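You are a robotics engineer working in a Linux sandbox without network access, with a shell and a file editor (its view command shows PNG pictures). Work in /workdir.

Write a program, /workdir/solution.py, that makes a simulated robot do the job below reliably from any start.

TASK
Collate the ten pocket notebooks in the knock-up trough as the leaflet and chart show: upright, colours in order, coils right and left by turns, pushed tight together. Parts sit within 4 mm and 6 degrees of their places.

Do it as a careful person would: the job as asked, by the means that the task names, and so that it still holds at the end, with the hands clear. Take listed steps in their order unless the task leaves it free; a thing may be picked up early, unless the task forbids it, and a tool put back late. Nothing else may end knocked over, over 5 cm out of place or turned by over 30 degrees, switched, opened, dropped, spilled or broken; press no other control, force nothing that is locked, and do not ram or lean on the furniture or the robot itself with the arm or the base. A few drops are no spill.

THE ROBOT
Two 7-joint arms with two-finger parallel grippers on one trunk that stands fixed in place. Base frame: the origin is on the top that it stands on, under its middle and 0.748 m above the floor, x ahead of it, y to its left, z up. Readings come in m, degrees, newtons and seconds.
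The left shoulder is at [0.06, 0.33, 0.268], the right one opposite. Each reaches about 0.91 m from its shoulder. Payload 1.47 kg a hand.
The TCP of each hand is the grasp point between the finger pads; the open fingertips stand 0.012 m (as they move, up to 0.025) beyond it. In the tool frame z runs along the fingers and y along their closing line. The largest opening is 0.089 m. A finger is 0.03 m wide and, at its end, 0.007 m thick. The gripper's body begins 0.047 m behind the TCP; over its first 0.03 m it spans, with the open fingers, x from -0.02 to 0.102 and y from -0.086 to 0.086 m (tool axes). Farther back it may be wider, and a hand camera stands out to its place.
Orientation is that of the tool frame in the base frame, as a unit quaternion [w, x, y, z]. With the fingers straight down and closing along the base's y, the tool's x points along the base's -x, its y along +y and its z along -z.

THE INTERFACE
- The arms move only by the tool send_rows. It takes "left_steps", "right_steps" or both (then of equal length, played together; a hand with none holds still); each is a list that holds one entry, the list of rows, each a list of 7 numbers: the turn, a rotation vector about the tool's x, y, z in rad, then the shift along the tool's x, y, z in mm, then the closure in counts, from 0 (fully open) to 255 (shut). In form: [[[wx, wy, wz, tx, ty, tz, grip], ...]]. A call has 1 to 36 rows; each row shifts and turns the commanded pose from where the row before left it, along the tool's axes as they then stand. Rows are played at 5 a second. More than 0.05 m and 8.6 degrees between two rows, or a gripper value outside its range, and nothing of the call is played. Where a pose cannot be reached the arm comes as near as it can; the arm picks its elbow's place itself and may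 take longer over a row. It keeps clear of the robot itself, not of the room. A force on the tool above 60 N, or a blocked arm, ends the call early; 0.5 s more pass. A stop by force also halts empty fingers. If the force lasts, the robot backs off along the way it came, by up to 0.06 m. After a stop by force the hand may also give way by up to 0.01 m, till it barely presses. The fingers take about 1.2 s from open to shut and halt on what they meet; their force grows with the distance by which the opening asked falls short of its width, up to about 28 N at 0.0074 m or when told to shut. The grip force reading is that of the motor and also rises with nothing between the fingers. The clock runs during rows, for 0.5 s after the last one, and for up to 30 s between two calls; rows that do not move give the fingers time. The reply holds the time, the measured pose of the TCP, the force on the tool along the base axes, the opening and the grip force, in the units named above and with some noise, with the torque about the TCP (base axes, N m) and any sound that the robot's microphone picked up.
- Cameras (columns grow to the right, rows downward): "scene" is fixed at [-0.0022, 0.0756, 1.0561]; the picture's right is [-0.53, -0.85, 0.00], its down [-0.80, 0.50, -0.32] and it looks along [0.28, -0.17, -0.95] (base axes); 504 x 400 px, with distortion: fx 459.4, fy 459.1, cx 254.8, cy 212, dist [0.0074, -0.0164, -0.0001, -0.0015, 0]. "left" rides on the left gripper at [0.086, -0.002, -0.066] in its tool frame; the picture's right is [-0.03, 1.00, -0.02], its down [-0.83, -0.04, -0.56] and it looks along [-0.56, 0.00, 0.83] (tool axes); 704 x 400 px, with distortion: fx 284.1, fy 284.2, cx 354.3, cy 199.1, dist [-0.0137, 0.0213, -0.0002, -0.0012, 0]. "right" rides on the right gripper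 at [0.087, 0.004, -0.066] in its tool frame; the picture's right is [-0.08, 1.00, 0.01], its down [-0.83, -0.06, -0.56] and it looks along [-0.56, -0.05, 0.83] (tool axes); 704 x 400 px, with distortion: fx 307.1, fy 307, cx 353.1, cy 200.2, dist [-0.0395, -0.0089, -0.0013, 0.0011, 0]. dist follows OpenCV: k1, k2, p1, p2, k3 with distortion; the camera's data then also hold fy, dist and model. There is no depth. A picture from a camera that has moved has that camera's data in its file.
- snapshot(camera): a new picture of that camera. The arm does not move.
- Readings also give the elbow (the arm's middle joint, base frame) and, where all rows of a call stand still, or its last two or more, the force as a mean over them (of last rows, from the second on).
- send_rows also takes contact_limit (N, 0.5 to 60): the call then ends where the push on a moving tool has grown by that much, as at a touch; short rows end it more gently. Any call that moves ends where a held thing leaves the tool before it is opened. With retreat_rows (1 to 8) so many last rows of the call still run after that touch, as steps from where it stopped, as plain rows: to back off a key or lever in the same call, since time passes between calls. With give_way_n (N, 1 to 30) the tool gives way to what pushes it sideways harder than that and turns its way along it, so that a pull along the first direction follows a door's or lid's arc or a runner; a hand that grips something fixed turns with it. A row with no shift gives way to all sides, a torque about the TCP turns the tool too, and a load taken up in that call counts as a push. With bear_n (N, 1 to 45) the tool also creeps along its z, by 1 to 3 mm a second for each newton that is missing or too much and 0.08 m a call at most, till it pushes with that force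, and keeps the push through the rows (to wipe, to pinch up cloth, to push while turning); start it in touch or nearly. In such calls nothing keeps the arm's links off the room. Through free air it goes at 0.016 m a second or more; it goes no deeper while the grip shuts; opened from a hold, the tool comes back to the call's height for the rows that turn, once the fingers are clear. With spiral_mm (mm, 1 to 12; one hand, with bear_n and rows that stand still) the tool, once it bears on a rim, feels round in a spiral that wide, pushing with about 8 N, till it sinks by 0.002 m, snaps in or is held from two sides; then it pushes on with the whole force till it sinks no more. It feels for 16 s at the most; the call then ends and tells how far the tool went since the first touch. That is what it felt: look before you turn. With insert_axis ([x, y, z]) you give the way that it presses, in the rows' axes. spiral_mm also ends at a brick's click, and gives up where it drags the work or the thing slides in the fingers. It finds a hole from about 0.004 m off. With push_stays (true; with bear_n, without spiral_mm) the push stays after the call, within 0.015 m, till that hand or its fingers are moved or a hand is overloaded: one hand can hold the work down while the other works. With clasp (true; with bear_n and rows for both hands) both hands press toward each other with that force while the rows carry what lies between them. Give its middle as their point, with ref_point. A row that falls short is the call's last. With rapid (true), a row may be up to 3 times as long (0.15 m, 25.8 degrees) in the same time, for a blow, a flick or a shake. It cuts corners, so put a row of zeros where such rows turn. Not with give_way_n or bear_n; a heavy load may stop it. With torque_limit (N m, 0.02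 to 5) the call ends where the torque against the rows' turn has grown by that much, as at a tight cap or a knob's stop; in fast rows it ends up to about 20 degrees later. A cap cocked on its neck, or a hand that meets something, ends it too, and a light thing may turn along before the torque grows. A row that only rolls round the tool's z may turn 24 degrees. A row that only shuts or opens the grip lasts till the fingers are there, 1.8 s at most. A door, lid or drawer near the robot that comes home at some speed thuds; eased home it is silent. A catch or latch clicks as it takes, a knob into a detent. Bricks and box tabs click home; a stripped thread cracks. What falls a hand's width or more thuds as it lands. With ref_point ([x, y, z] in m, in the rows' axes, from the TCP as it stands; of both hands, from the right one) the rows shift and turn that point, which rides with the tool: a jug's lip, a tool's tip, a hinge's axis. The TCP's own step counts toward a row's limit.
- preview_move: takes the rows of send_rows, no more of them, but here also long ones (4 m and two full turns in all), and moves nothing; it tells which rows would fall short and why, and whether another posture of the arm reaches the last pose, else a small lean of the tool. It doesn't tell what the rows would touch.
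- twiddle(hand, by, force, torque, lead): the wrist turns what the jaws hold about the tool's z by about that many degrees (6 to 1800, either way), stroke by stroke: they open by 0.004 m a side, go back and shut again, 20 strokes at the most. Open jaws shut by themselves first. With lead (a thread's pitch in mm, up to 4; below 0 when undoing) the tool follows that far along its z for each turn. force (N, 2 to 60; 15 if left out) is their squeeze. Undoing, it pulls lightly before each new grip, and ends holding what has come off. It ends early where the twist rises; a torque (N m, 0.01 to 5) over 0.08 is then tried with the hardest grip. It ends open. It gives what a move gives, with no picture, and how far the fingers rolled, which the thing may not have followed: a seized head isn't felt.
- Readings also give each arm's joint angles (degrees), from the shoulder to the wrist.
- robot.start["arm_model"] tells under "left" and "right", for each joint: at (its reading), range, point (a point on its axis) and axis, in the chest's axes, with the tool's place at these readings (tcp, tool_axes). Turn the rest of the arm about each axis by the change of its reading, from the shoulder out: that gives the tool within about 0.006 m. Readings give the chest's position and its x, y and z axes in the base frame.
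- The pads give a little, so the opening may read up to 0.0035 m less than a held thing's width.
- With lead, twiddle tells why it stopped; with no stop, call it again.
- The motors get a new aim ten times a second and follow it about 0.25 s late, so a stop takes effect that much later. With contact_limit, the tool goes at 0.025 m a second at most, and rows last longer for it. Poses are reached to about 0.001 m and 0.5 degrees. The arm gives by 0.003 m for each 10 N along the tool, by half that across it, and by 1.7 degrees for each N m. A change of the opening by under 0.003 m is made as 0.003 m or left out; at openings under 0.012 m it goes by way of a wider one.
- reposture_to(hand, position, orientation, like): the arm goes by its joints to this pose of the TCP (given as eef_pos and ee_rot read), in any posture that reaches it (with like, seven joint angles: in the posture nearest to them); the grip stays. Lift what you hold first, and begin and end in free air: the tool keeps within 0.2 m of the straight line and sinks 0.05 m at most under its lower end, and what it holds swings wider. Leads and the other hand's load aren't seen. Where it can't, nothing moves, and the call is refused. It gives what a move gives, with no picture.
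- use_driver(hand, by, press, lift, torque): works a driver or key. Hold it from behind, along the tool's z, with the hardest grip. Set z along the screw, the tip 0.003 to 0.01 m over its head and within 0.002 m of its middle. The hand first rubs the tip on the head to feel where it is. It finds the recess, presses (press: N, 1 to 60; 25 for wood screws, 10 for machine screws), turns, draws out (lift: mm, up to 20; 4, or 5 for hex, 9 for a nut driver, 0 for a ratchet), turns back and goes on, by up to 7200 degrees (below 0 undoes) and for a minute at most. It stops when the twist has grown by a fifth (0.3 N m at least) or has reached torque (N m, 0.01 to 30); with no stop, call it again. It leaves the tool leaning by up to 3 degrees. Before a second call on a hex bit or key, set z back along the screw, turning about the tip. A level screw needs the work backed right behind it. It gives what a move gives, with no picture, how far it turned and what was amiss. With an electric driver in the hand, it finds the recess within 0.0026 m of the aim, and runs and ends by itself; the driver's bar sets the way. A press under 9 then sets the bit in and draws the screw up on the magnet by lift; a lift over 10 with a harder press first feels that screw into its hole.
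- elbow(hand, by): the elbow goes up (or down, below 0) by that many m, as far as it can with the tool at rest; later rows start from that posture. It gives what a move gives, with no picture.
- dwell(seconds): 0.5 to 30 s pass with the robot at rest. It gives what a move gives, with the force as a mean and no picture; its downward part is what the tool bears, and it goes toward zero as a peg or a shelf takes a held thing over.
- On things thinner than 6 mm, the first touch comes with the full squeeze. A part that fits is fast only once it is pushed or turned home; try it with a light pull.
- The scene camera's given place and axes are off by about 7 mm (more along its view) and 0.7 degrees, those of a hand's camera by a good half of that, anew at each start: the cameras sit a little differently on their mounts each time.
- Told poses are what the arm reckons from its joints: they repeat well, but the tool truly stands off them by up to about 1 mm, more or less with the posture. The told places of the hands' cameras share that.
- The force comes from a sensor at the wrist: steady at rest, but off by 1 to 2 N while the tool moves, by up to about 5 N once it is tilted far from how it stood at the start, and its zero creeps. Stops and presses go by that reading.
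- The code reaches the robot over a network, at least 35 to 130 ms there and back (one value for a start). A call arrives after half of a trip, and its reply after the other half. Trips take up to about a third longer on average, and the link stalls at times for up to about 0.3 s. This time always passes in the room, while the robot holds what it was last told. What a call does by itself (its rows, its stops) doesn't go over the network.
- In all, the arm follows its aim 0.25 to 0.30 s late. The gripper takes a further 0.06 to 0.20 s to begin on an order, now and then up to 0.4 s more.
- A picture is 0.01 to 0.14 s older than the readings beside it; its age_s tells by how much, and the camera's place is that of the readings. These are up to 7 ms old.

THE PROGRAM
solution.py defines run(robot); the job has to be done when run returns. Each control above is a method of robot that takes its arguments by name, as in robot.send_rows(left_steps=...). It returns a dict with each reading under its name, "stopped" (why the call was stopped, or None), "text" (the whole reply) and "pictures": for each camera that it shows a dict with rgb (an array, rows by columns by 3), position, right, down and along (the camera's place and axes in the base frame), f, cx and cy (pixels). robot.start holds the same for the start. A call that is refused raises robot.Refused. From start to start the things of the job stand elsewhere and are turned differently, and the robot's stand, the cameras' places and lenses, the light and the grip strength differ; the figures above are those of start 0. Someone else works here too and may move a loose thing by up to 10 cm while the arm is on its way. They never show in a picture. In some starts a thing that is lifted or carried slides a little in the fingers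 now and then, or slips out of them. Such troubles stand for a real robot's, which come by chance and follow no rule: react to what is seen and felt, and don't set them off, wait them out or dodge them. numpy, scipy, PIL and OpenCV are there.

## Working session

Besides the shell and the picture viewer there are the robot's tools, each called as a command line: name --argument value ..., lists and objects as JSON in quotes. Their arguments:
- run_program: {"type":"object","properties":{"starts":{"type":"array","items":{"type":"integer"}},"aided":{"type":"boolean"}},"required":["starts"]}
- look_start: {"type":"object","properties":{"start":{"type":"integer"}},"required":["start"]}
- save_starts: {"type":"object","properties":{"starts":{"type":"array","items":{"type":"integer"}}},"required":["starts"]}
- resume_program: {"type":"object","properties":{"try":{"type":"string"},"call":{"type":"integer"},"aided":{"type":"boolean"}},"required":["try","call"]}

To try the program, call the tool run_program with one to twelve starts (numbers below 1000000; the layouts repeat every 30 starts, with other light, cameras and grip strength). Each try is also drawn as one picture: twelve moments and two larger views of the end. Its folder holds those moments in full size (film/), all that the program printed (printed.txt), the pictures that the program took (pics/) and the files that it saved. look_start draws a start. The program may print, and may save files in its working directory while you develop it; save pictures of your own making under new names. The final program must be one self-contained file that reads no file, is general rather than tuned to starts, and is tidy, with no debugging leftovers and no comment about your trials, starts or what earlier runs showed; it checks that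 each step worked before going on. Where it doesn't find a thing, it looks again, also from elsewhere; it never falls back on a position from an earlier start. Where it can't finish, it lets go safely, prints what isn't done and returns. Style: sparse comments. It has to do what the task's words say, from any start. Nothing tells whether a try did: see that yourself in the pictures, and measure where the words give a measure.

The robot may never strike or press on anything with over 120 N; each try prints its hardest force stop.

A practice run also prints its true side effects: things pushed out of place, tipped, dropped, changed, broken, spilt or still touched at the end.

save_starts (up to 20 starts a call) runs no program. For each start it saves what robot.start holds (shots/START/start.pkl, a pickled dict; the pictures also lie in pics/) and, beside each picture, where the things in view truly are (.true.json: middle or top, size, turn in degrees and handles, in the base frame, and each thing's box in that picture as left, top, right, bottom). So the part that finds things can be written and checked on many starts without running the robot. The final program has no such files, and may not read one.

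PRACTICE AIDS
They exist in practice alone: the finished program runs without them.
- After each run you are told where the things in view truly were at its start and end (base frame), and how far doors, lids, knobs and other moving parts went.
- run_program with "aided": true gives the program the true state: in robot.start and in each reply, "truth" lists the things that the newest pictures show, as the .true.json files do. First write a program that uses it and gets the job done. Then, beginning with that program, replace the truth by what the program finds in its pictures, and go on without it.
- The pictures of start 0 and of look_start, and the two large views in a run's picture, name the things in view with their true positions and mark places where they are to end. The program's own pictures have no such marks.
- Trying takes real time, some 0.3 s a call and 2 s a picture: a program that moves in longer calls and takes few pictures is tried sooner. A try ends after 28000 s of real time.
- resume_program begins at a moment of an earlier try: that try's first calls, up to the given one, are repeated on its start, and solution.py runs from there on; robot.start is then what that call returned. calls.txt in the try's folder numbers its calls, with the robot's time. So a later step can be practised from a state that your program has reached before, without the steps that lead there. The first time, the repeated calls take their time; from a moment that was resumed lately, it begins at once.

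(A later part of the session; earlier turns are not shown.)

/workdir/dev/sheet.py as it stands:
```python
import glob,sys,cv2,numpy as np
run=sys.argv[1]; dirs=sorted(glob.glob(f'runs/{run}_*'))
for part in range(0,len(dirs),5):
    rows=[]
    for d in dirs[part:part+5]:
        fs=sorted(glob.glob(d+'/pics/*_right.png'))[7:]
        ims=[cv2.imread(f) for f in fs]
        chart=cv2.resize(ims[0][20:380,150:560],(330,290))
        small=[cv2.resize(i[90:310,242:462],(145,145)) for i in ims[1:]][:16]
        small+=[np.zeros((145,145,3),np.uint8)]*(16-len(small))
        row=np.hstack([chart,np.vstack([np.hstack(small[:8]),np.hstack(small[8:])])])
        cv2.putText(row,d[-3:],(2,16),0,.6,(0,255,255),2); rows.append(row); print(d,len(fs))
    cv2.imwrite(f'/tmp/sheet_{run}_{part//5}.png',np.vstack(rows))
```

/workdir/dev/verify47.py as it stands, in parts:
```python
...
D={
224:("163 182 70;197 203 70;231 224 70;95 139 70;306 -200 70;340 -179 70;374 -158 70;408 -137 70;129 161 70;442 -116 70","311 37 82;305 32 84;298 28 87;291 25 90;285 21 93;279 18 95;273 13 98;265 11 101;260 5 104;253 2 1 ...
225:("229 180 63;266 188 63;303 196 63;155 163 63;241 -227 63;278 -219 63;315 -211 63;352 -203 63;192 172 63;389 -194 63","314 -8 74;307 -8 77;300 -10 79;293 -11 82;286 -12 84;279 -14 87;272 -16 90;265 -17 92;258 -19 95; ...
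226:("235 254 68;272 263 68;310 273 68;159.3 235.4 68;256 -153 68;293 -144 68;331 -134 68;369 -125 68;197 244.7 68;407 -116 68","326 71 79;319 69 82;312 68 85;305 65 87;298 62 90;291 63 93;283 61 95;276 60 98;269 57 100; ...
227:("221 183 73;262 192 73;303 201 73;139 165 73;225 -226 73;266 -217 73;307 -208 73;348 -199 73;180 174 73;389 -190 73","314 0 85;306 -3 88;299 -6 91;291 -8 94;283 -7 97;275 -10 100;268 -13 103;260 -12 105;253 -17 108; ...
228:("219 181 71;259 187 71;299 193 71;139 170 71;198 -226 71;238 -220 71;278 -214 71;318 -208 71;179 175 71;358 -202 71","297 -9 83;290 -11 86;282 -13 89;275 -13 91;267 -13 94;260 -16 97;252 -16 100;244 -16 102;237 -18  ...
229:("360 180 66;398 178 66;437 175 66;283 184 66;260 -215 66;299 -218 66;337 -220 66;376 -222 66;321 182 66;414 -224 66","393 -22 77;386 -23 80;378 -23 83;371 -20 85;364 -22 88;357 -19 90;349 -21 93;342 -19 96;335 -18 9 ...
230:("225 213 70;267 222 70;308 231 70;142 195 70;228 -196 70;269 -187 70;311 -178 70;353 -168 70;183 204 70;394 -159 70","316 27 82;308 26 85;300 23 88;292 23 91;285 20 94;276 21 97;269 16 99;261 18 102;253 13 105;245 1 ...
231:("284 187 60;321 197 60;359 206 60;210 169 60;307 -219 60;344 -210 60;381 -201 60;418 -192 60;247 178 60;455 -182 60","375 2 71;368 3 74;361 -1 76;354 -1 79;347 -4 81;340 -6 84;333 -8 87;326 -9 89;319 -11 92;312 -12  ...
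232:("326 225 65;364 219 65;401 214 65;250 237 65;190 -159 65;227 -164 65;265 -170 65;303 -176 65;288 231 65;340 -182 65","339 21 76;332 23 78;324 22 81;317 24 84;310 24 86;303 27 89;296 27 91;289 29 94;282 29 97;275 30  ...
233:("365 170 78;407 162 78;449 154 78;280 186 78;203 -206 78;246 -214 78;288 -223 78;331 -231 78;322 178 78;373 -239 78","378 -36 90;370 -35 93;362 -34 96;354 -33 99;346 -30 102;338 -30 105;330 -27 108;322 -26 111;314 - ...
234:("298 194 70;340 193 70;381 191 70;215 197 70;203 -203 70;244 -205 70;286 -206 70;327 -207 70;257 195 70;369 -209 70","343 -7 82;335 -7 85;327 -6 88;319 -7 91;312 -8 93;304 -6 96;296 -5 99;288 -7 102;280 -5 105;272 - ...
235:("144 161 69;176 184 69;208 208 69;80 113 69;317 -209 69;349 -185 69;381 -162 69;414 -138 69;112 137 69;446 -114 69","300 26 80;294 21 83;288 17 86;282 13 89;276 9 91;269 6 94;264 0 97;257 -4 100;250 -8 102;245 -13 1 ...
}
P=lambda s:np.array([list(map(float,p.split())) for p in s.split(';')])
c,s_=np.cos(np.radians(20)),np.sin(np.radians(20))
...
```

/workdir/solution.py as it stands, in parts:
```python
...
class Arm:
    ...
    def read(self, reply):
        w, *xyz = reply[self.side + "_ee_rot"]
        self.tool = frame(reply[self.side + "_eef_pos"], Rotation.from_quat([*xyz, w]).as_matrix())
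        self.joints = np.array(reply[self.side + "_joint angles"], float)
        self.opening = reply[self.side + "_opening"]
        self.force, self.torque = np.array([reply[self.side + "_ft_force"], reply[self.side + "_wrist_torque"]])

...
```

run_program --starts '[224,225,226,227,228,229,230,231,232,233,234,235]'

```text
start 224: the program ran to its end; ended at 393 s after 217 calls; force stops 0; side effects: none; picture: runs/047_start224/film.png
truly, at the start (base frame, m): pocket notebook middle [0.163, 0.182, 0.07], turned -58.0 degrees; pocket notebook middle [0.197, 0.203, 0.07], turned -58.0 degrees; pocket notebook middle [0.231, 0.224, 0.07], turned -58.0 degrees; pocket notebook middle [0.095, 0.139, 0.07], turned -58.0 degrees; pocket notebook middle [0.306, -0.2, 0.07], turned -58.0 degrees; pocket notebook middle [0.34, -0.179, 0.07], turned -58.0 degrees; pocket notebook middle [0.374, -0.158, 0.07], turned -58.0 degrees; pocket notebook middle [0.408, -0.137, 0.07], turned -58.0 degrees; pocket notebook middle [0.129, 0.161, 0.07], turned -58.0 degrees; pocket notebook middle [0.442, -0.116, 0.07], turned -58.0 degrees; leaflet middle [0.396, 0.32, 0.215], turned -58.0 degrees; collating chart middle [0.617, -0.037, 0.204], turned -58.0 degrees
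truly, at the end (base frame, m): pocket notebook middle [0.311, 0.037, 0.082], turned 122.0 degrees; pocket notebook middle [0.305, 0.032, 0.084], turned -58.0 degrees; pocket notebook middle [0.298, 0.028, 0.087], turned 122.0 degrees; pocket notebook middle [0.291, 0.025, 0.09], turned -58.0 degrees; pocket notebook middle [0.285, 0.021, 0.093], turned 122.0 degrees; pocket notebook middle [0.279, 0.018, 0.095], turned -58.0 degrees; pocket notebook middle [0.273, 0.013, 0.098], turned 122.0 degrees; pocket notebook middle [0.265, 0.011, 0.101], turned -58.0 degrees; pocket notebook middle [0.26, 0.005, 0.104], turned 122.0 degrees; pocket notebook middle [0.253, 0.002, 0.106], turned -58.0 degrees

start 225: the program ran to its end; ended at 396 s after 230 calls; force stops 0; side effects: none; picture: runs/047_start225/film.png
truly, at the start (base frame, m): pocket notebook middle [0.229, 0.18, 0.063], turned -78.0 degrees; pocket notebook middle [0.266, 0.188, 0.063], turned -78.0 degrees; pocket notebook middle [0.303, 0.196, 0.063], turned -78.0 degrees; pocket notebook middle [0.155, 0.163, 0.063], turned -78.0 degrees; pocket notebook middle [0.241, -0.227, 0.063], turned -78.0 degrees; pocket notebook middle [0.278, -0.219, 0.063], turned -78.0 degrees; pocket notebook middle [0.315, -0.211, 0.063], turned -78.0 degrees; pocket notebook middle [0.352, -0.203, 0.063], turned -78.0 degrees; pocket notebook middle [0.192, 0.172, 0.063], turned -78.0 degrees; pocket notebook middle [0.389, -0.194, 0.063], turned -78.0 degrees; leaflet middle [0.491, 0.233, 0.211], turned -78.0 degrees; collating chart middle [0.582, -0.178, 0.212], turned -78.0 degrees
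truly, at the end (base frame, m): pocket notebook middle [0.314, -0.008, 0.074], turned 102.0 degrees; pocket notebook middle [0.307, -0.008, 0.077], turned -78.0 degrees; pocket notebook middle [0.3, -0.01, 0.079], turned 102.0 degrees; pocket notebook middle [0.293, -0.011, 0.082], turned -78.0 degrees; pocket notebook middle [0.286, -0.012, 0.084], turned 102.0 degrees; pocket notebook middle [0.279, -0.014, 0.087], turned -78.0 degrees; pocket notebook middle [0.272, -0.016, 0.09], turned 102.0 degrees; pocket notebook middle [0.265, -0.017, 0.092], turned -78.0 degrees; pocket notebook middle [0.258, -0.019, 0.095], turned 102.0 degrees; pocket notebook middle [0.251, -0.02, 0.098], turned -78.0 degrees
Looking again: a notebook slipped out of the fingers

start 226: the program ran to its end; ended at 396 s after 226 calls; force stops 0; side effects: none; picture: runs/047_start226/film.png
truly, at the start (base frame, m): pocket notebook middle [0.235, 0.254, 0.068], turned -76.0 degrees; pocket notebook middle [0.272, 0.263, 0.068], turned -76.0 degrees; pocket notebook middle [0.31, 0.273, 0.068], turned -76.0 degrees; pocket notebook middle [0.256, -0.153, 0.068], turned -76.0 degrees; pocket notebook middle [0.293, -0.144, 0.068], turned -76.0 degrees; pocket notebook middle [0.331, -0.134, 0.068], turned -76.0 degrees; pocket notebook middle [0.369, -0.125, 0.068], turned -76.0 degrees; pocket notebook middle [0.407, -0.116, 0.068], turned -76.0 degrees; leaflet middle [0.495, 0.313, 0.211], turned -76.0 degrees; collating chart middle [0.597, -0.094, 0.216], turned -76.0 degrees
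truly, at the end (base frame, m): pocket notebook middle [0.326, 0.071, 0.079], turned 104.0 degrees; pocket notebook middle [0.319, 0.069, 0.082], turned -76.0 degrees; pocket notebook middle [0.312, 0.068, 0.085], turned 104.0 degrees; pocket notebook middle [0.305, 0.065, 0.087], turned -76.0 degrees; pocket notebook middle [0.298, 0.062, 0.09], turned 104.0 degrees; pocket notebook middle [0.291, 0.063, 0.093], turned -76.0 degrees; pocket notebook middle [0.283, 0.061, 0.095], turned 104.0 degrees; pocket notebook middle [0.276, 0.06, 0.098], turned -76.0 degrees; pocket notebook middle [0.269, 0.057, 0.1], turned 104.0 degrees; pocket notebook middle [0.262, 0.055, 0.103], turned -76.0 degrees

start 227: the program ran to its end; ended at 447 s after 244 calls; force stops 0; side effects: none; picture: runs/047_start227/film.png
truly, at the start (base frame, m): pocket notebook middle [0.221, 0.183, 0.073], turned -78.0 degrees; pocket notebook middle [0.262, 0.192, 0.073], turned -78.0 degrees; pocket notebook middle [0.303, 0.201, 0.073], turned -78.0 degrees; pocket notebook middle [0.139, 0.165, 0.073], turned -78.0 degrees; pocket notebook middle [0.225, -0.226, 0.073], turned -78.0 degrees; pocket notebook middle [0.266, -0.217, 0.073], turned -78.0 degrees; pocket notebook middle [0.307, -0.208, 0.073], turned -78.0 degrees; pocket notebook middle [0.348, -0.199, 0.073], turned -78.0 degrees; pocket notebook middle [0.18, 0.174, 0.073], turned -78.0 degrees; pocket notebook middle [0.389, -0.19, 0.073], turned -78.0 degrees; collating chart middle [0.576, -0.175, 0.205], turned -78.0 degrees; leaflet middle [0.495, 0.231, 0.207], turned -78.0 degrees
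truly, at the end (base frame, m): pocket notebook middle [0.314, 0.0, 0.085], turned 102.0 degrees; pocket notebook middle [0.306, -0.003, 0.088], turned -78.0 degrees; pocket notebook middle [0.299, -0.006, 0.091], turned 102.0 degrees; pocket notebook middle [0.291, -0.008, 0.094], turned -78.0 degrees; pocket notebook middle [0.283, -0.007, 0.097], turned 102.0 degrees; pocket notebook middle [0.275, -0.01, 0.1], turned -78.0 degrees; pocket notebook middle [0.268, -0.013, 0.103], turned 102.0 degrees; pocket notebook middle [0.26, -0.012, 0.105], turned -78.0 degrees; pocket notebook middle [0.253, -0.017, 0.108], turned 102.0 degrees; pocket notebook middle [0.244, -0.016, 0.111], turned -78.0 degrees

start 228: the program ran to its end; ended at 406 s after 233 calls; force stops 0; side effects: none; picture: runs/047_start228/film.png
truly, at the start (base frame, m): pocket notebook middle [0.219, 0.181, 0.071], turned -82.0 degrees; pocket notebook middle [0.259, 0.187, 0.071], turned -82.0 degrees; pocket notebook middle [0.299, 0.193, 0.071], turned -82.0 degrees; pocket notebook middle [0.139, 0.17, 0.071], turned -82.0 degrees; pocket notebook middle [0.198, -0.226, 0.071], turned -82.0 degrees; pocket notebook middle [0.238, -0.22, 0.071], turned -82.0 degrees; pocket notebook middle [0.278, -0.214, 0.071], turned -82.0 degrees; pocket notebook middle [0.318, -0.208, 0.071], turned -82.0 degrees; pocket notebook middle [0.179, 0.175, 0.071], turned -82.0 degrees; pocket notebook middle [0.358, -0.202, 0.071], turned -82.0 degrees; leaflet middle [0.487, 0.216, 0.211], turned -82.0 degrees; collating chart middle [0.549, -0.199, 0.209], turned -82.0 degrees
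truly, at the end (base frame, m): pocket notebook middle [0.297, -0.009, 0.083], turned 98.0 degrees; pocket notebook middle [0.29, -0.011, 0.086], turned -82.0 degrees; pocket notebook middle [0.282, -0.013, 0.089], turned 98.0 degrees; pocket notebook middle [0.275, -0.013, 0.091], turned -82.0 degrees; pocket notebook middle [0.267, -0.013, 0.094], turned 98.0 degrees; pocket notebook middle [0.26, -0.016, 0.097], turned -82.0 degrees; pocket notebook middle [0.252, -0.016, 0.1], turned 98.0 degrees; pocket notebook middle [0.244, -0.016, 0.102], turned -82.0 degrees; pocket notebook middle [0.237, -0.018, 0.105], turned 98.0 degrees; pocket notebook middle [0.229, -0.018, 0.108], turned -82.0 degrees

start 229: the program ran to its end; ended at 566 s after 301 calls; force stops 0; side effects: none; picture: runs/047_start229/film.png
truly, at the start (base frame, m): pocket notebook middle [0.36, 0.18, 0.066], turned -93.0 degrees; pocket notebook middle [0.398, 0.178, 0.066], turned -93.0 degrees; pocket notebook middle [0.437, 0.175, 0.066], turned -93.0 degrees; pocket notebook middle [0.283, 0.184, 0.066], turned -93.0 degrees; pocket notebook middle [0.26, -0.215, 0.066], turned -93.0 degrees; pocket notebook middle [0.299, -0.218, 0.066], turned -93.0 degrees; pocket notebook middle [0.337, -0.22, 0.066], turned -93.0 degrees; pocket notebook middle [0.376, -0.222, 0.066], turned -93.0 degrees; pocket notebook middle [0.321, 0.182, 0.066], turned -93.0 degrees; pocket notebook middle [0.414, -0.224, 0.066], turned -93.0 degrees; leaflet middle [0.631, 0.17, 0.208], turned -93.0 degrees; collating chart middle [0.608, -0.259, 0.209], turned -93.0 degrees
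truly, at the end (base frame, m): pocket notebook middle [0.393, -0.022, 0.077], turned 87.0 degrees; pocket notebook middle [0.386, -0.023, 0.08], turned -93.0 degrees; pocket notebook middle [0.378, -0.023, 0.083], turned 87.0 degrees; pocket notebook middle [0.371, -0.02, 0.085], turned -93.0 degrees; pocket notebook middle [0.364, -0.022, 0.088], turned 87.0 degrees; pocket notebook middle [0.357, -0.019, 0.09], turned -93.0 degrees; pocket notebook middle [0.349, -0.021, 0.093], turned 87.0 degrees; pocket notebook middle [0.342, -0.019, 0.096], turned -93.0 degrees; pocket notebook middle [0.335, -0.018, 0.098], turned 87.0 degrees; pocket notebook middle [0.327, -0.02, 0.101], turned -93.0 degrees
Looking again: a notebook slipped out of the fingers
Looking again: a notebook slipped out of the fingers

start 230: the program ran to its end; ended at 472 s after 269 calls; force stops 0; side effects: none; picture: runs/047_start230/film.png
truly, at the start (base frame, m): pocket notebook middle [0.225, 0.213, 0.07], turned -78.0 degrees; pocket notebook middle [0.267, 0.222, 0.07], turned -78.0 degrees; pocket notebook middle [0.308, 0.231, 0.07], turned -78.0 degrees; pocket notebook middle [0.142, 0.195, 0.07], turned -78.0 degrees; pocket notebook middle [0.228, -0.196, 0.07], turned -78.0 degrees; pocket notebook middle [0.269, -0.187, 0.07], turned -78.0 degrees; pocket notebook middle [0.311, -0.178, 0.07], turned -78.0 degrees; pocket notebook middle [0.353, -0.168, 0.07], turned -78.0 degrees; pocket notebook middle [0.183, 0.204, 0.07], turned -78.0 degrees; pocket notebook middle [0.394, -0.159, 0.07], turned -78.0 degrees; leaflet middle [0.481, 0.278, 0.201], turned -77.0 degrees; collating chart middle [0.577, -0.145, 0.191], turned -78.0 degrees
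truly, at the end (base frame, m): pocket notebook middle [0.316, 0.027, 0.082], turned 102.0 degrees; pocket notebook middle [0.308, 0.026, 0.085], turned -78.0 degrees; pocket notebook middle [0.3, 0.023, 0.088], turned 102.0 degrees; pocket notebook middle [0.292, 0.023, 0.091], turned -78.0 degrees; pocket notebook middle [0.285, 0.02, 0.094], turned 102.0 degrees; pocket notebook middle [0.276, 0.021, 0.097], turned -78.0 degrees; pocket notebook middle [0.269, 0.016, 0.099], turned 102.0 degrees; pocket notebook middle [0.261, 0.018, 0.102], turned -78.0 degrees; pocket notebook middle [0.253, 0.013, 0.105], turned 102.0 degrees; pocket notebook middle [0.245, 0.013, 0.108], turned -78.0 degrees
Looking again: a notebook slipped out of the fingers
Looking again: a notebook slipped out of the fingers

start 231: the program ran to its end; ended at 423 s after 238 calls; force stops 0; side effects: none; picture: runs/047_start231/film.png
truly, at the start (base frame, m): pocket notebook middle [0.284, 0.187, 0.06], turned -76.0 degrees; pocket notebook middle [0.321, 0.197, 0.06], turned -76.0 degrees; pocket notebook middle [0.359, 0.206, 0.06], turned -76.0 degrees; pocket notebook middle [0.21, 0.169, 0.06], turned -76.0 degrees; pocket notebook middle [0.307, -0.219, 0.06], turned -76.0 degrees; pocket notebook middle [0.344, -0.21, 0.06], turned -76.0 degrees; pocket notebook middle [0.381, -0.201, 0.06], turned -76.0 degrees; pocket notebook middle [0.418, -0.192, 0.06], turned -76.0 degrees; pocket notebook middle [0.247, 0.178, 0.06], turned -76.0 degrees; pocket notebook middle [0.455, -0.182, 0.06], turned -76.0 degrees; leaflet middle [0.551, 0.25, 0.201], turned -76.0 degrees; collating chart middle [0.646, -0.161, 0.191], turned -76.0 degrees
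truly, at the end (base frame, m): pocket notebook middle [0.375, 0.002, 0.071], turned 104.0 degrees; pocket notebook middle [0.368, 0.003, 0.074], turned -76.0 degrees; pocket notebook middle [0.361, -0.001, 0.076], turned 104.0 degrees; pocket notebook middle [0.354, -0.001, 0.079], turned -76.0 degrees; pocket notebook middle [0.347, -0.004, 0.081], turned 104.0 degrees; pocket notebook middle [0.34, -0.006, 0.084], turned -76.0 degrees; pocket notebook middle [0.333, -0.008, 0.087], turned 104.0 degrees; pocket notebook middle [0.326, -0.009, 0.089], turned -76.0 degrees; pocket notebook middle [0.319, -0.011, 0.092], turned 104.0 degrees; pocket notebook middle [0.312, -0.012, 0.095], turned -76.0 degrees

start 232: the program ran to its end; ended at 429 s after 239 calls; force stops 0; side effects: none; picture: runs/047_start232/film.png
truly, at the start (base frame, m): pocket notebook middle [0.326, 0.225, 0.065], turned -99.0 degrees; pocket notebook middle [0.364, 0.219, 0.065], turned -99.0 degrees; pocket notebook middle [0.401, 0.214, 0.065], turned -99.0 degrees; pocket notebook middle [0.25, 0.237, 0.065], turned -99.0 degrees; pocket notebook middle [0.19, -0.159, 0.065], turned -99.0 degrees; pocket notebook middle [0.227, -0.164, 0.065], turned -99.0 degrees; pocket notebook middle [0.265, -0.17, 0.065], turned -99.0 degrees; pocket notebook middle [0.303, -0.176, 0.065], turned -99.0 degrees; pocket notebook middle [0.288, 0.231, 0.065], turned -99.0 degrees; pocket notebook middle [0.34, -0.182, 0.065], turned -99.0 degrees; collating chart middle [0.525, -0.236, 0.211], turned -99.0 degrees; leaflet middle [0.589, 0.18, 0.203], turned -99.0 degrees
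truly, at the end (base frame, m): pocket notebook middle [0.339, 0.021, 0.076], turned 81.0 degrees; pocket notebook middle [0.332, 0.023, 0.078], turned -99.0 degrees; pocket notebook middle [0.324, 0.022, 0.081], turned 81.0 degrees; pocket notebook middle [0.317, 0.024, 0.084], turned -99.0 degrees; pocket notebook middle [0.31, 0.024, 0.086], turned 81.0 degrees; pocket notebook middle [0.303, 0.027, 0.089], turned -99.0 degrees; pocket notebook middle [0.296, 0.027, 0.091], turned 81.0 degrees; pocket notebook middle [0.289, 0.029, 0.094], turned -99.0 degrees; pocket notebook middle [0.282, 0.029, 0.097], turned 81.0 degrees; pocket notebook middle [0.275, 0.03, 0.099], turned -99.0 degrees

start 233: the program ran to its end; ended at 396 s after 216 calls; force stops 0; side effects: none; picture: runs/047_start233/film.png
truly, at the start (base frame, m): pocket notebook middle [0.365, 0.17, 0.078], turned -101.0 degrees; pocket notebook middle [0.407, 0.162, 0.078], turned -101.0 degrees; pocket notebook middle [0.449, 0.154, 0.078], turned -101.0 degrees; pocket notebook middle [0.28, 0.186, 0.078], turned -101.0 degrees; pocket notebook middle [0.203, -0.206, 0.078], turned -101.0 degrees; pocket notebook middle [0.246, -0.214, 0.078], turned -101.0 degrees; pocket notebook middle [0.288, -0.223, 0.078], turned -101.0 degrees; pocket notebook middle [0.331, -0.231, 0.078], turned -101.0 degrees; pocket notebook middle [0.322, 0.178, 0.078], turned -101.0 degrees; pocket notebook middle [0.373, -0.239, 0.078], turned -101.0 degrees; collating chart middle [0.556, -0.298, 0.208], turned -100.0 degrees; leaflet middle [0.629, 0.114, 0.206], turned -101.0 degrees
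truly, at the end (base frame, m): pocket notebook middle [0.378, -0.036, 0.09], turned 79.0 degrees; pocket notebook middle [0.37, -0.035, 0.093], turned -101.0 degrees; pocket notebook middle [0.362, -0.034, 0.096], turned 79.0 degrees; pocket notebook middle [0.354, -0.033, 0.099], turned -101.0 degrees; pocket notebook middle [0.346, -0.03, 0.102], turned 79.0 degrees; pocket notebook middle [0.338, -0.03, 0.105], turned -101.0 degrees; pocket notebook middle [0.33, -0.027, 0.108], turned 79.0 degrees; pocket notebook middle [0.322, -0.026, 0.111], turned -101.0 degrees; pocket notebook middle [0.314, -0.024, 0.114], turned 79.0 degrees; pocket notebook middle [0.306, -0.021, 0.117], turned -101.0 degrees

start 234: the program ran to its end; ended at 417 s after 227 calls; force stops 0; side effects: none; picture: runs/047_start234/film.png
truly, at the start (base frame, m): pocket notebook middle [0.298, 0.194, 0.07], turned -92.0 degrees; pocket notebook middle [0.34, 0.193, 0.07], turned -92.0 degrees; pocket notebook middle [0.381, 0.191, 0.07], turned -92.0 degrees; pocket notebook middle [0.215, 0.197, 0.07], turned -92.0 degrees; pocket notebook middle [0.203, -0.203, 0.07], turned -92.0 degrees; pocket notebook middle [0.244, -0.205, 0.07], turned -92.0 degrees; pocket notebook middle [0.286, -0.206, 0.07], turned -92.0 degrees; pocket notebook middle [0.327, -0.207, 0.07], turned -92.0 degrees; pocket notebook middle [0.257, 0.195, 0.07], turned -92.0 degrees; pocket notebook middle [0.369, -0.209, 0.07], turned -92.0 degrees; collating chart middle [0.555, -0.239, 0.196], turned -92.0 degrees; leaflet middle [0.568, 0.18, 0.21], turned -92.0 degrees
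truly, at the end (base frame, m): pocket notebook middle [0.343, -0.007, 0.082], turned 88.0 degrees; pocket notebook middle [0.335, -0.007, 0.085], turned -92.0 degrees; pocket notebook middle [0.327, -0.006, 0.088], turned 88.0 degrees; pocket notebook middle [0.319, -0.007, 0.091], turned -92.0 degrees; pocket notebook middle [0.312, -0.008, 0.093], turned 88.0 degrees; pocket notebook middle [0.304, -0.006, 0.096], turned -92.0 degrees; pocket notebook middle [0.296, -0.005, 0.099], turned 88.0 degrees; pocket notebook middle [0.288, -0.007, 0.102], turned -92.0 degrees; pocket notebook middle [0.28, -0.005, 0.105], turned 88.0 degrees; pocket notebook middle [0.272, -0.006, 0.108], turned -92.0 degrees

start 235: the program ran to its end; ended at 444 s after 247 calls; force stops 0; side effects: none; picture: runs/047_start235/film.png
truly, at the start (base frame, m): pocket notebook middle [0.144, 0.161, 0.069], turned -54.0 degrees; pocket notebook middle [0.176, 0.184, 0.069], turned -54.0 degrees; pocket notebook middle [0.208, 0.208, 0.069], turned -54.0 degrees; pocket notebook middle [0.08, 0.113, 0.069], turned -54.0 degrees; pocket notebook middle [0.317, -0.209, 0.069], turned -54.0 degrees; pocket notebook middle [0.349, -0.185, 0.069], turned -54.0 degrees; pocket notebook middle [0.381, -0.162, 0.069], turned -54.0 degrees; pocket notebook middle [0.414, -0.138, 0.069], turned -54.0 degrees; pocket notebook middle [0.112, 0.137, 0.069], turned -54.0 degrees; pocket notebook middle [0.446, -0.114, 0.069], turned -54.0 degrees; leaflet middle [0.367, 0.315, 0.203], turned -53.0 degrees; collating chart middle [0.606, -0.02, 0.202], turned -52.0 degrees
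truly, at the end (base frame, m): pocket notebook middle [0.3, 0.026, 0.08], turned 126.0 degrees; pocket notebook middle [0.294, 0.021, 0.083], turned -54.0 degrees; pocket notebook middle [0.288, 0.017, 0.086], turned 126.0 degrees; pocket notebook middle [0.282, 0.013, 0.089], turned -54.0 degrees; pocket notebook middle [0.276, 0.009, 0.091], turned 126.0 degrees; pocket notebook middle [0.269, 0.006, 0.094], turned -54.0 degrees; pocket notebook middle [0.264, 0.0, 0.097], turned 126.0 degrees; pocket notebook middle [0.257, -0.004, 0.1], turned -54.0 degrees; pocket notebook middle [0.25, -0.008, 0.102], turned 126.0 degrees; pocket notebook middle [0.245, -0.013, 0.105], turned -54.0 degrees
Looking again: a notebook slipped out of the fingers
```

```bash
cd /workdir; python3 - <<'E'
s=open('dev/verify.py').read()
a=s.index('D={'); b=s.index('}\nP=')
# 226: two left-rack notebooks were not listed at the start; extrapolated from the slot pitch
D='''D={
224:("163 182 70;197 203 70;231 224 70;95 139 70;306 -200 70;340 -179 70;374 -158 70;408 -137 70;129 161 70;442 -116 70","311 37 82;305 32 84;298 28 87;291 25 90;285 21 93;279 18 95;273 13 98;265 11 101;260 5 104;253 2 106"),
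225:("229 180 63;266 188 63;303 196 63;155 163 63;241 -227 63;278 -219 63;315 -211 63;352 -203 63;192 172 63;389 -194 63","314 -8 74;307 -8 77;300 -10 79;293 -11 82;286 -12 84;279 -14 87;272 -16 90;265 -17 92;258 -19 95;251 -20 98"),
226:("235 254 68;272 263 68;310 273 68;159.3 235.4 68;256 -153 68;293 -144 68;331 -134 68;369 -125 68;197 244.7 68;407 -116 68","326 71 79;319 69 82;312 68 85;305 65 87;298 62 90;291 63 93;283 61 95;276 60 98;269 57 100;262 55 103"),
227:("221 183 73;262 192 73;303 201 73;139 165 73;225 -226 73;266 -217 73;307 -208 73;348 -199 73;180 174 73;389 -190 73","314 0 85;306 -3 88;299 -6 91;291 -8 94;283 -7 97;275 -10 100;268 -13 103;260 -12 105;253 -17 108;244 -16 111"),
228:("219 181 71;259 187 71;299 193 71;139 170 71;198 -226 71;238 -220 71;278 -214 71;318 -208 71;179 175 71;358 -202 71","297 -9 83;290 -11 86;282 -13 89;275 -13 91;267 -13 94;260 -16 97;252 -16 100;244 -16 102;237 -18 105;229 -18 108"),
229:("360 180 66;398 178 66;437 175 66;283 184 66;260 -215 66;299 -218 66;337 -220 66;376 -222 66;321 182 66;414 -224 66","393 -22 77;386 -23 80;378 -23 83;371 -20 85;364 -22 88;357 -19 90;349 -21 93;342 -19 96;335 -18 98;327 -20 101"),
230:("225 213 70;267 222 70;308 231 70;142 195 70;228 -196 70;269 -187 70;311 -178 70;353 -168 70;183 204 70;394 -159 70","316 27 82;308 26 85;300 23 88;292 23 91;285 20 94;276 21 97;269 16 99;261 18 102;253 13 105;245 13 108"),
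231:("284 187 60;321 197 60;359 206 60;210 169 60;307 -219 60;344 -210 60;381 -201 60;418 -192 60;247 178 60;455 -182 60","375 2 71;368 3 74;361 -1 76;354 -1 79;347 -4 81;340 -6 84;333 -8 87;326 -9 89;319 -11 92;312 -12 95"),
232:("326 225 65;364 219 65;401 214 65;250 237 65;190 -159 65;227 -164 65;265 -170 65;303 -176 65;288 231 65;340 -182 65","339 21 76;332 23 78;324 22 81;317 24 84;310 24 86;303 27 89;296 27 91;289 29 94;282 29 97;275 30 99"),
233:("365 170 78;407 162 78;449 154 78;280 186 78;203 -206 78;246 -214 78;288 -223 78;331 -231 78;322 178 78;373 -239 78","378 -36 90;370 -35 93;362 -34 96;354 -33 99;346 -30 102;338 -30 105;330 -27 108;322 -26 111;314 -24 114;306 -21 117"),
234:("298 194 70;340 193 70;381 191 70;215 197 70;203 -203 70;244 -205 70;286 -206 70;327 -207 70;257 195 70;369 -209 70","343 -7 82;335 -7 85;327 -6 88;319 -7 91;312 -8 93;304 -6 96;296 -5 99;288 -7 102;280 -5 105;272 -6 108"),
235:("144 161 69;176 184 69;208 208 69;80 113 69;317 -209 69;349 -185 69;381 -162 69;414 -138 69;112 137 69;446 -114 69","300 26 80;294 21 83;288 17 86;282 13 89;276 9 91;269 6 94;264 0 97;257 -4 100;250 -8 102;245 -13 105"),
'''
open('dev/verify47.py','w').write(s[:a]+D+s[b:])
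E
python3 dev/verify47.py; cmp runs/047_start224/solution.py solution.py && echo same; for d in runs/047_*; do echo "$d: $(cat $d/printed.txt | tr '\n' '|')"; done; python3 dev/sheet.py 047; ls /tmp/sheet_047*
```

```text
224 scale 1.000 worst per axis [2.5 2.2 1.9] worst mm 3.1
225 scale 0.947 worst per axis [2.2 1.7 0.6] worst mm 2.6
226 scale 0.971 worst per axis [1.5 1.9 0.9] worst mm 2.3
227 scale 1.049 worst per axis [1.9 2.  1.9] worst mm 3.0
228 scale 1.011 worst per axis [1.7 1.6 1.8] worst mm 2.6
229 scale 0.964 worst per axis [1.7 1.5 0.7] worst mm 2.1
230 scale 1.065 worst per axis [1.7 1.9 0.6] worst mm 2.4
231 scale 0.956 worst per axis [1.9 1.8 0.5] worst mm 2.5
232 scale 0.954 worst per axis [1.6 1.2 0.4] worst mm 1.8
233 scale 1.079 worst per axis [1.8 1.4 1.1] worst mm 2.5
234 scale 1.038 worst per axis [2.3 1.4 1.6] worst mm 2.9
235 scale 0.999 worst per axis [1.5 1.5 0.6] worst mm 2.1
same
runs/047_start224: 
runs/047_start225: Looking again: a notebook slipped out of the fingers|
runs/047_start226: 
runs/047_start227: 
runs/047_start228: 
runs/047_start229: Looking again: a notebook slipped out of the fingers|Looking again: a notebook slipped out of the fingers|
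runs/047_start230: Looking again: a notebook slipped out of the fingers|Looking again: a notebook slipped out of the fingers|
runs/047_start231: 
runs/047_start232: 
runs/047_start233: 
runs/047_start234: 
runs/047_start235: Looking again: a notebook slipped out of the fingers|
runs/047_start224 12
runs/047_start225 15
runs/047_start226 14
runs/047_start227 21
runs/047_start228 15
runs/047_start229 27
runs/047_start230 24
runs/047_start231 21
runs/047_start232 19
runs/047_start233 12
runs/047_start234 12
runs/047_start235 21
/tmp/sheet_047_0.png
/tmp/sheet_047_1.png
/tmp/sheet_047_2.png
```

View /tmp/sheet_047_0.png

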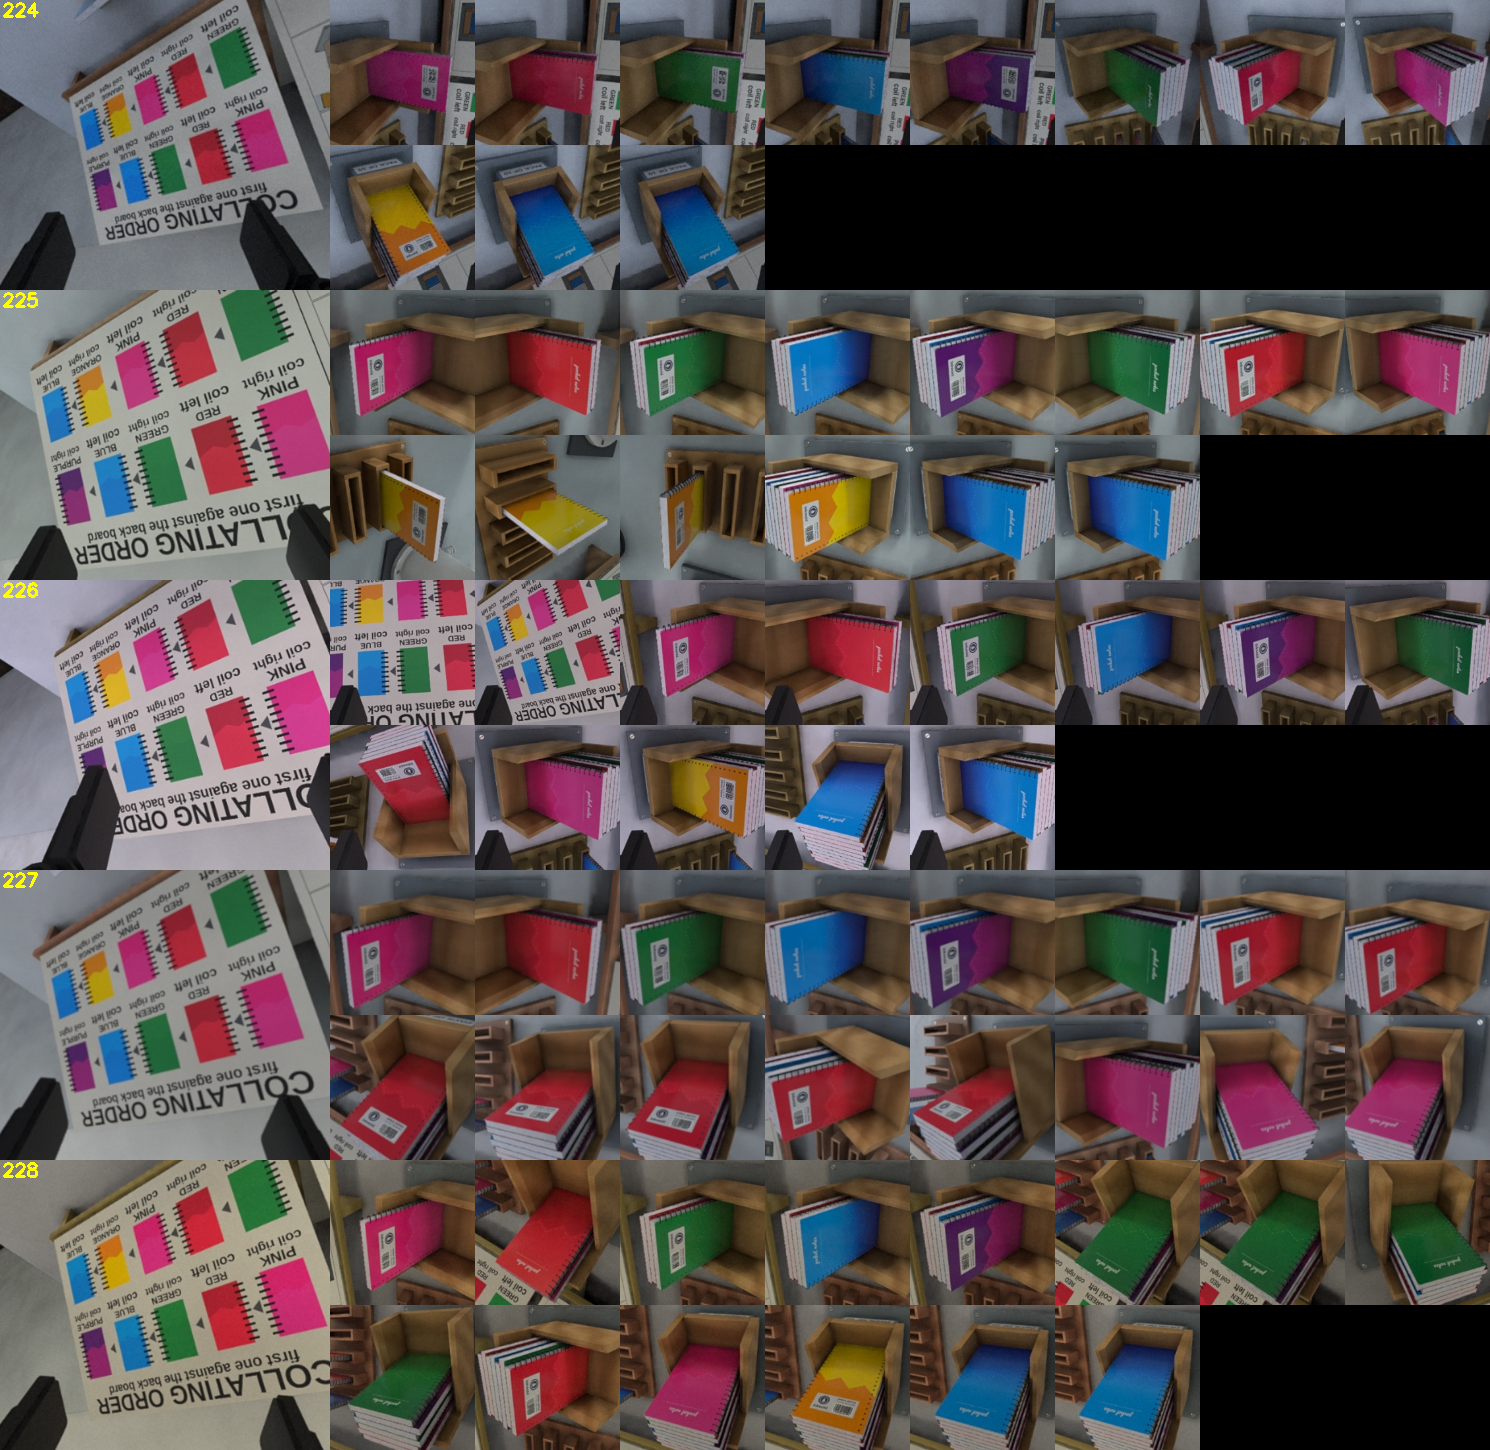

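View /tmp/sheet_047_1.png

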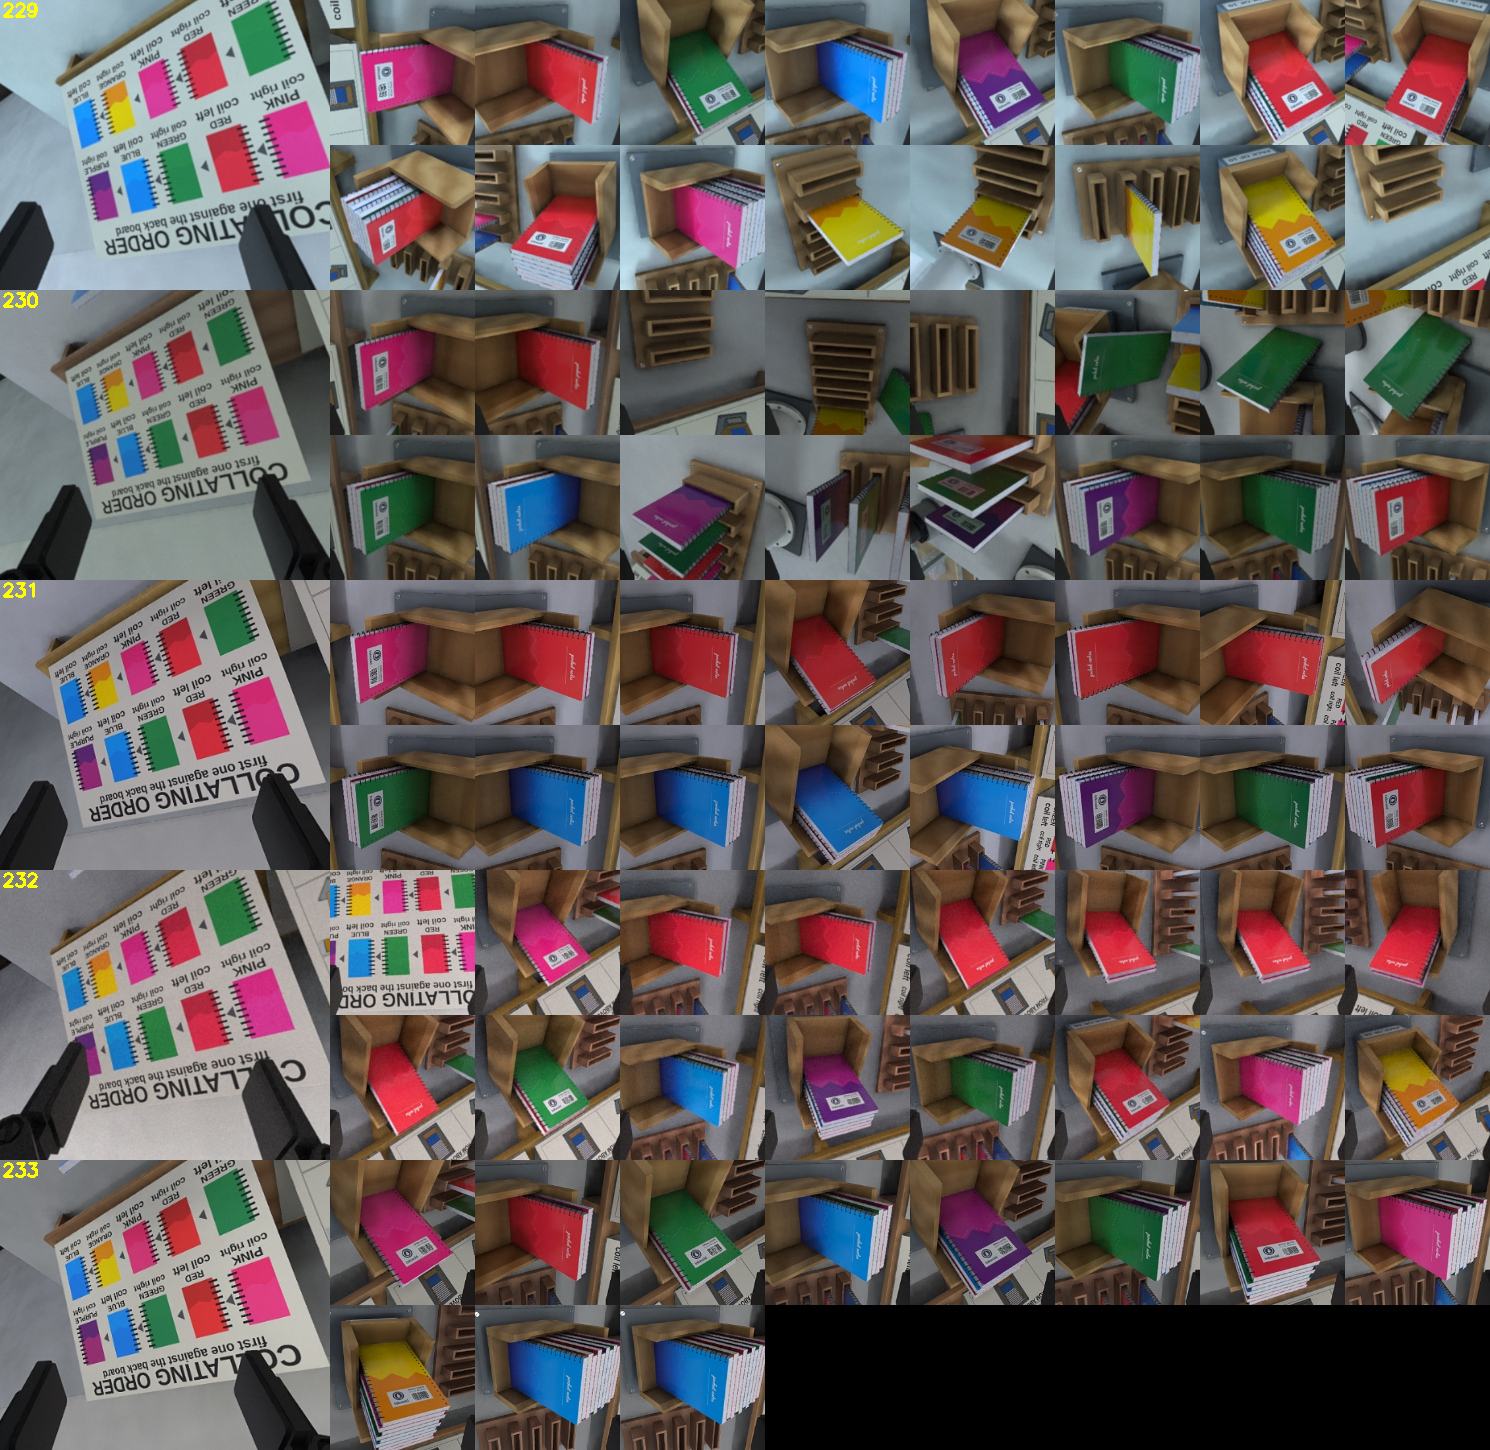

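View /tmp/sheet_047_2.png

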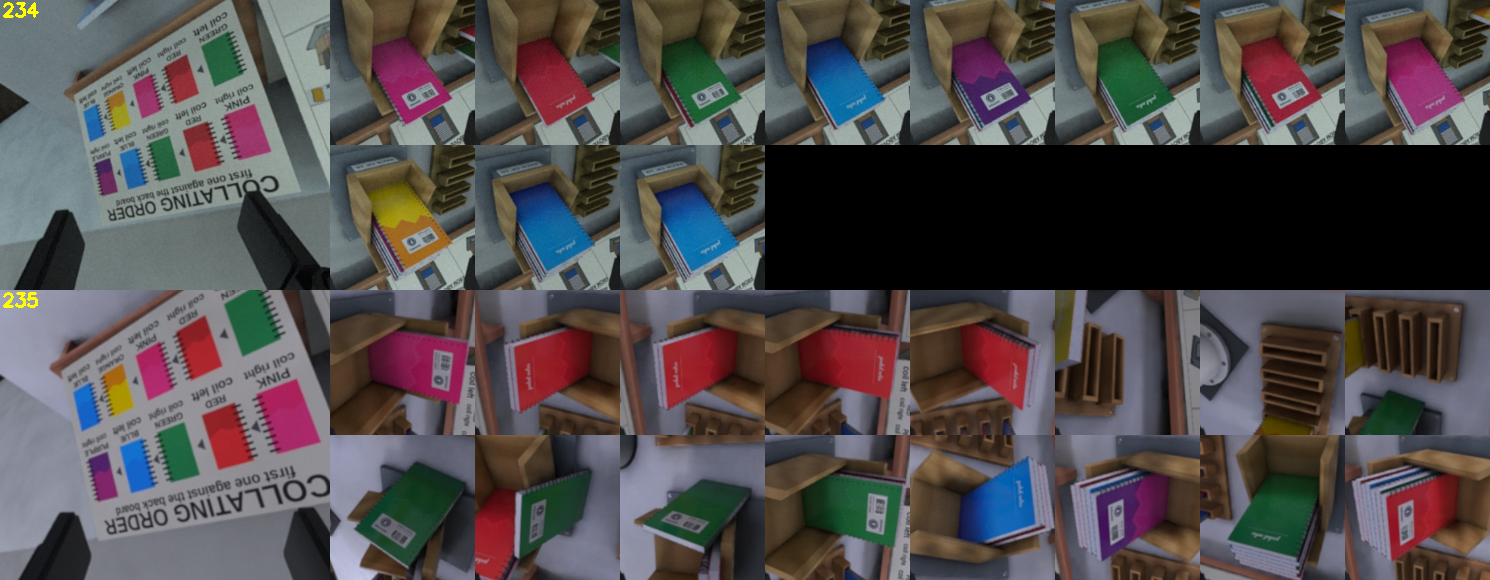

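```bash
cd /workdir; python3 - <<'E'
import glob,cv2,numpy as np
rows=[]
for s in (227,229,230,231,232,235):
    fs=sorted(glob.glob(f'runs/047_start{s}/pics/*right.png'))[-6:]
    row=np.hstack([cv2.resize(cv2.imread(f)[:,152:552],(240,240),interpolation=cv2.INTER_AREA) for f in fs])
    cv2.putText(row,str(s),(2,18),0,0.7,(0,255,255),2); rows.append(row)
cv2.imwrite('/tmp/ends_047.png',np.vstack(rows))
E
md5sum solution.py final_v4.py runs/047_start235/solution.py
```

```text
16635a2a6618485fc8017173080d1efb  solution.py
16635a2a6618485fc8017173080d1efb  final_v4.py
16635a2a6618485fc8017173080d1efb  runs/047_start235/solution.py
```

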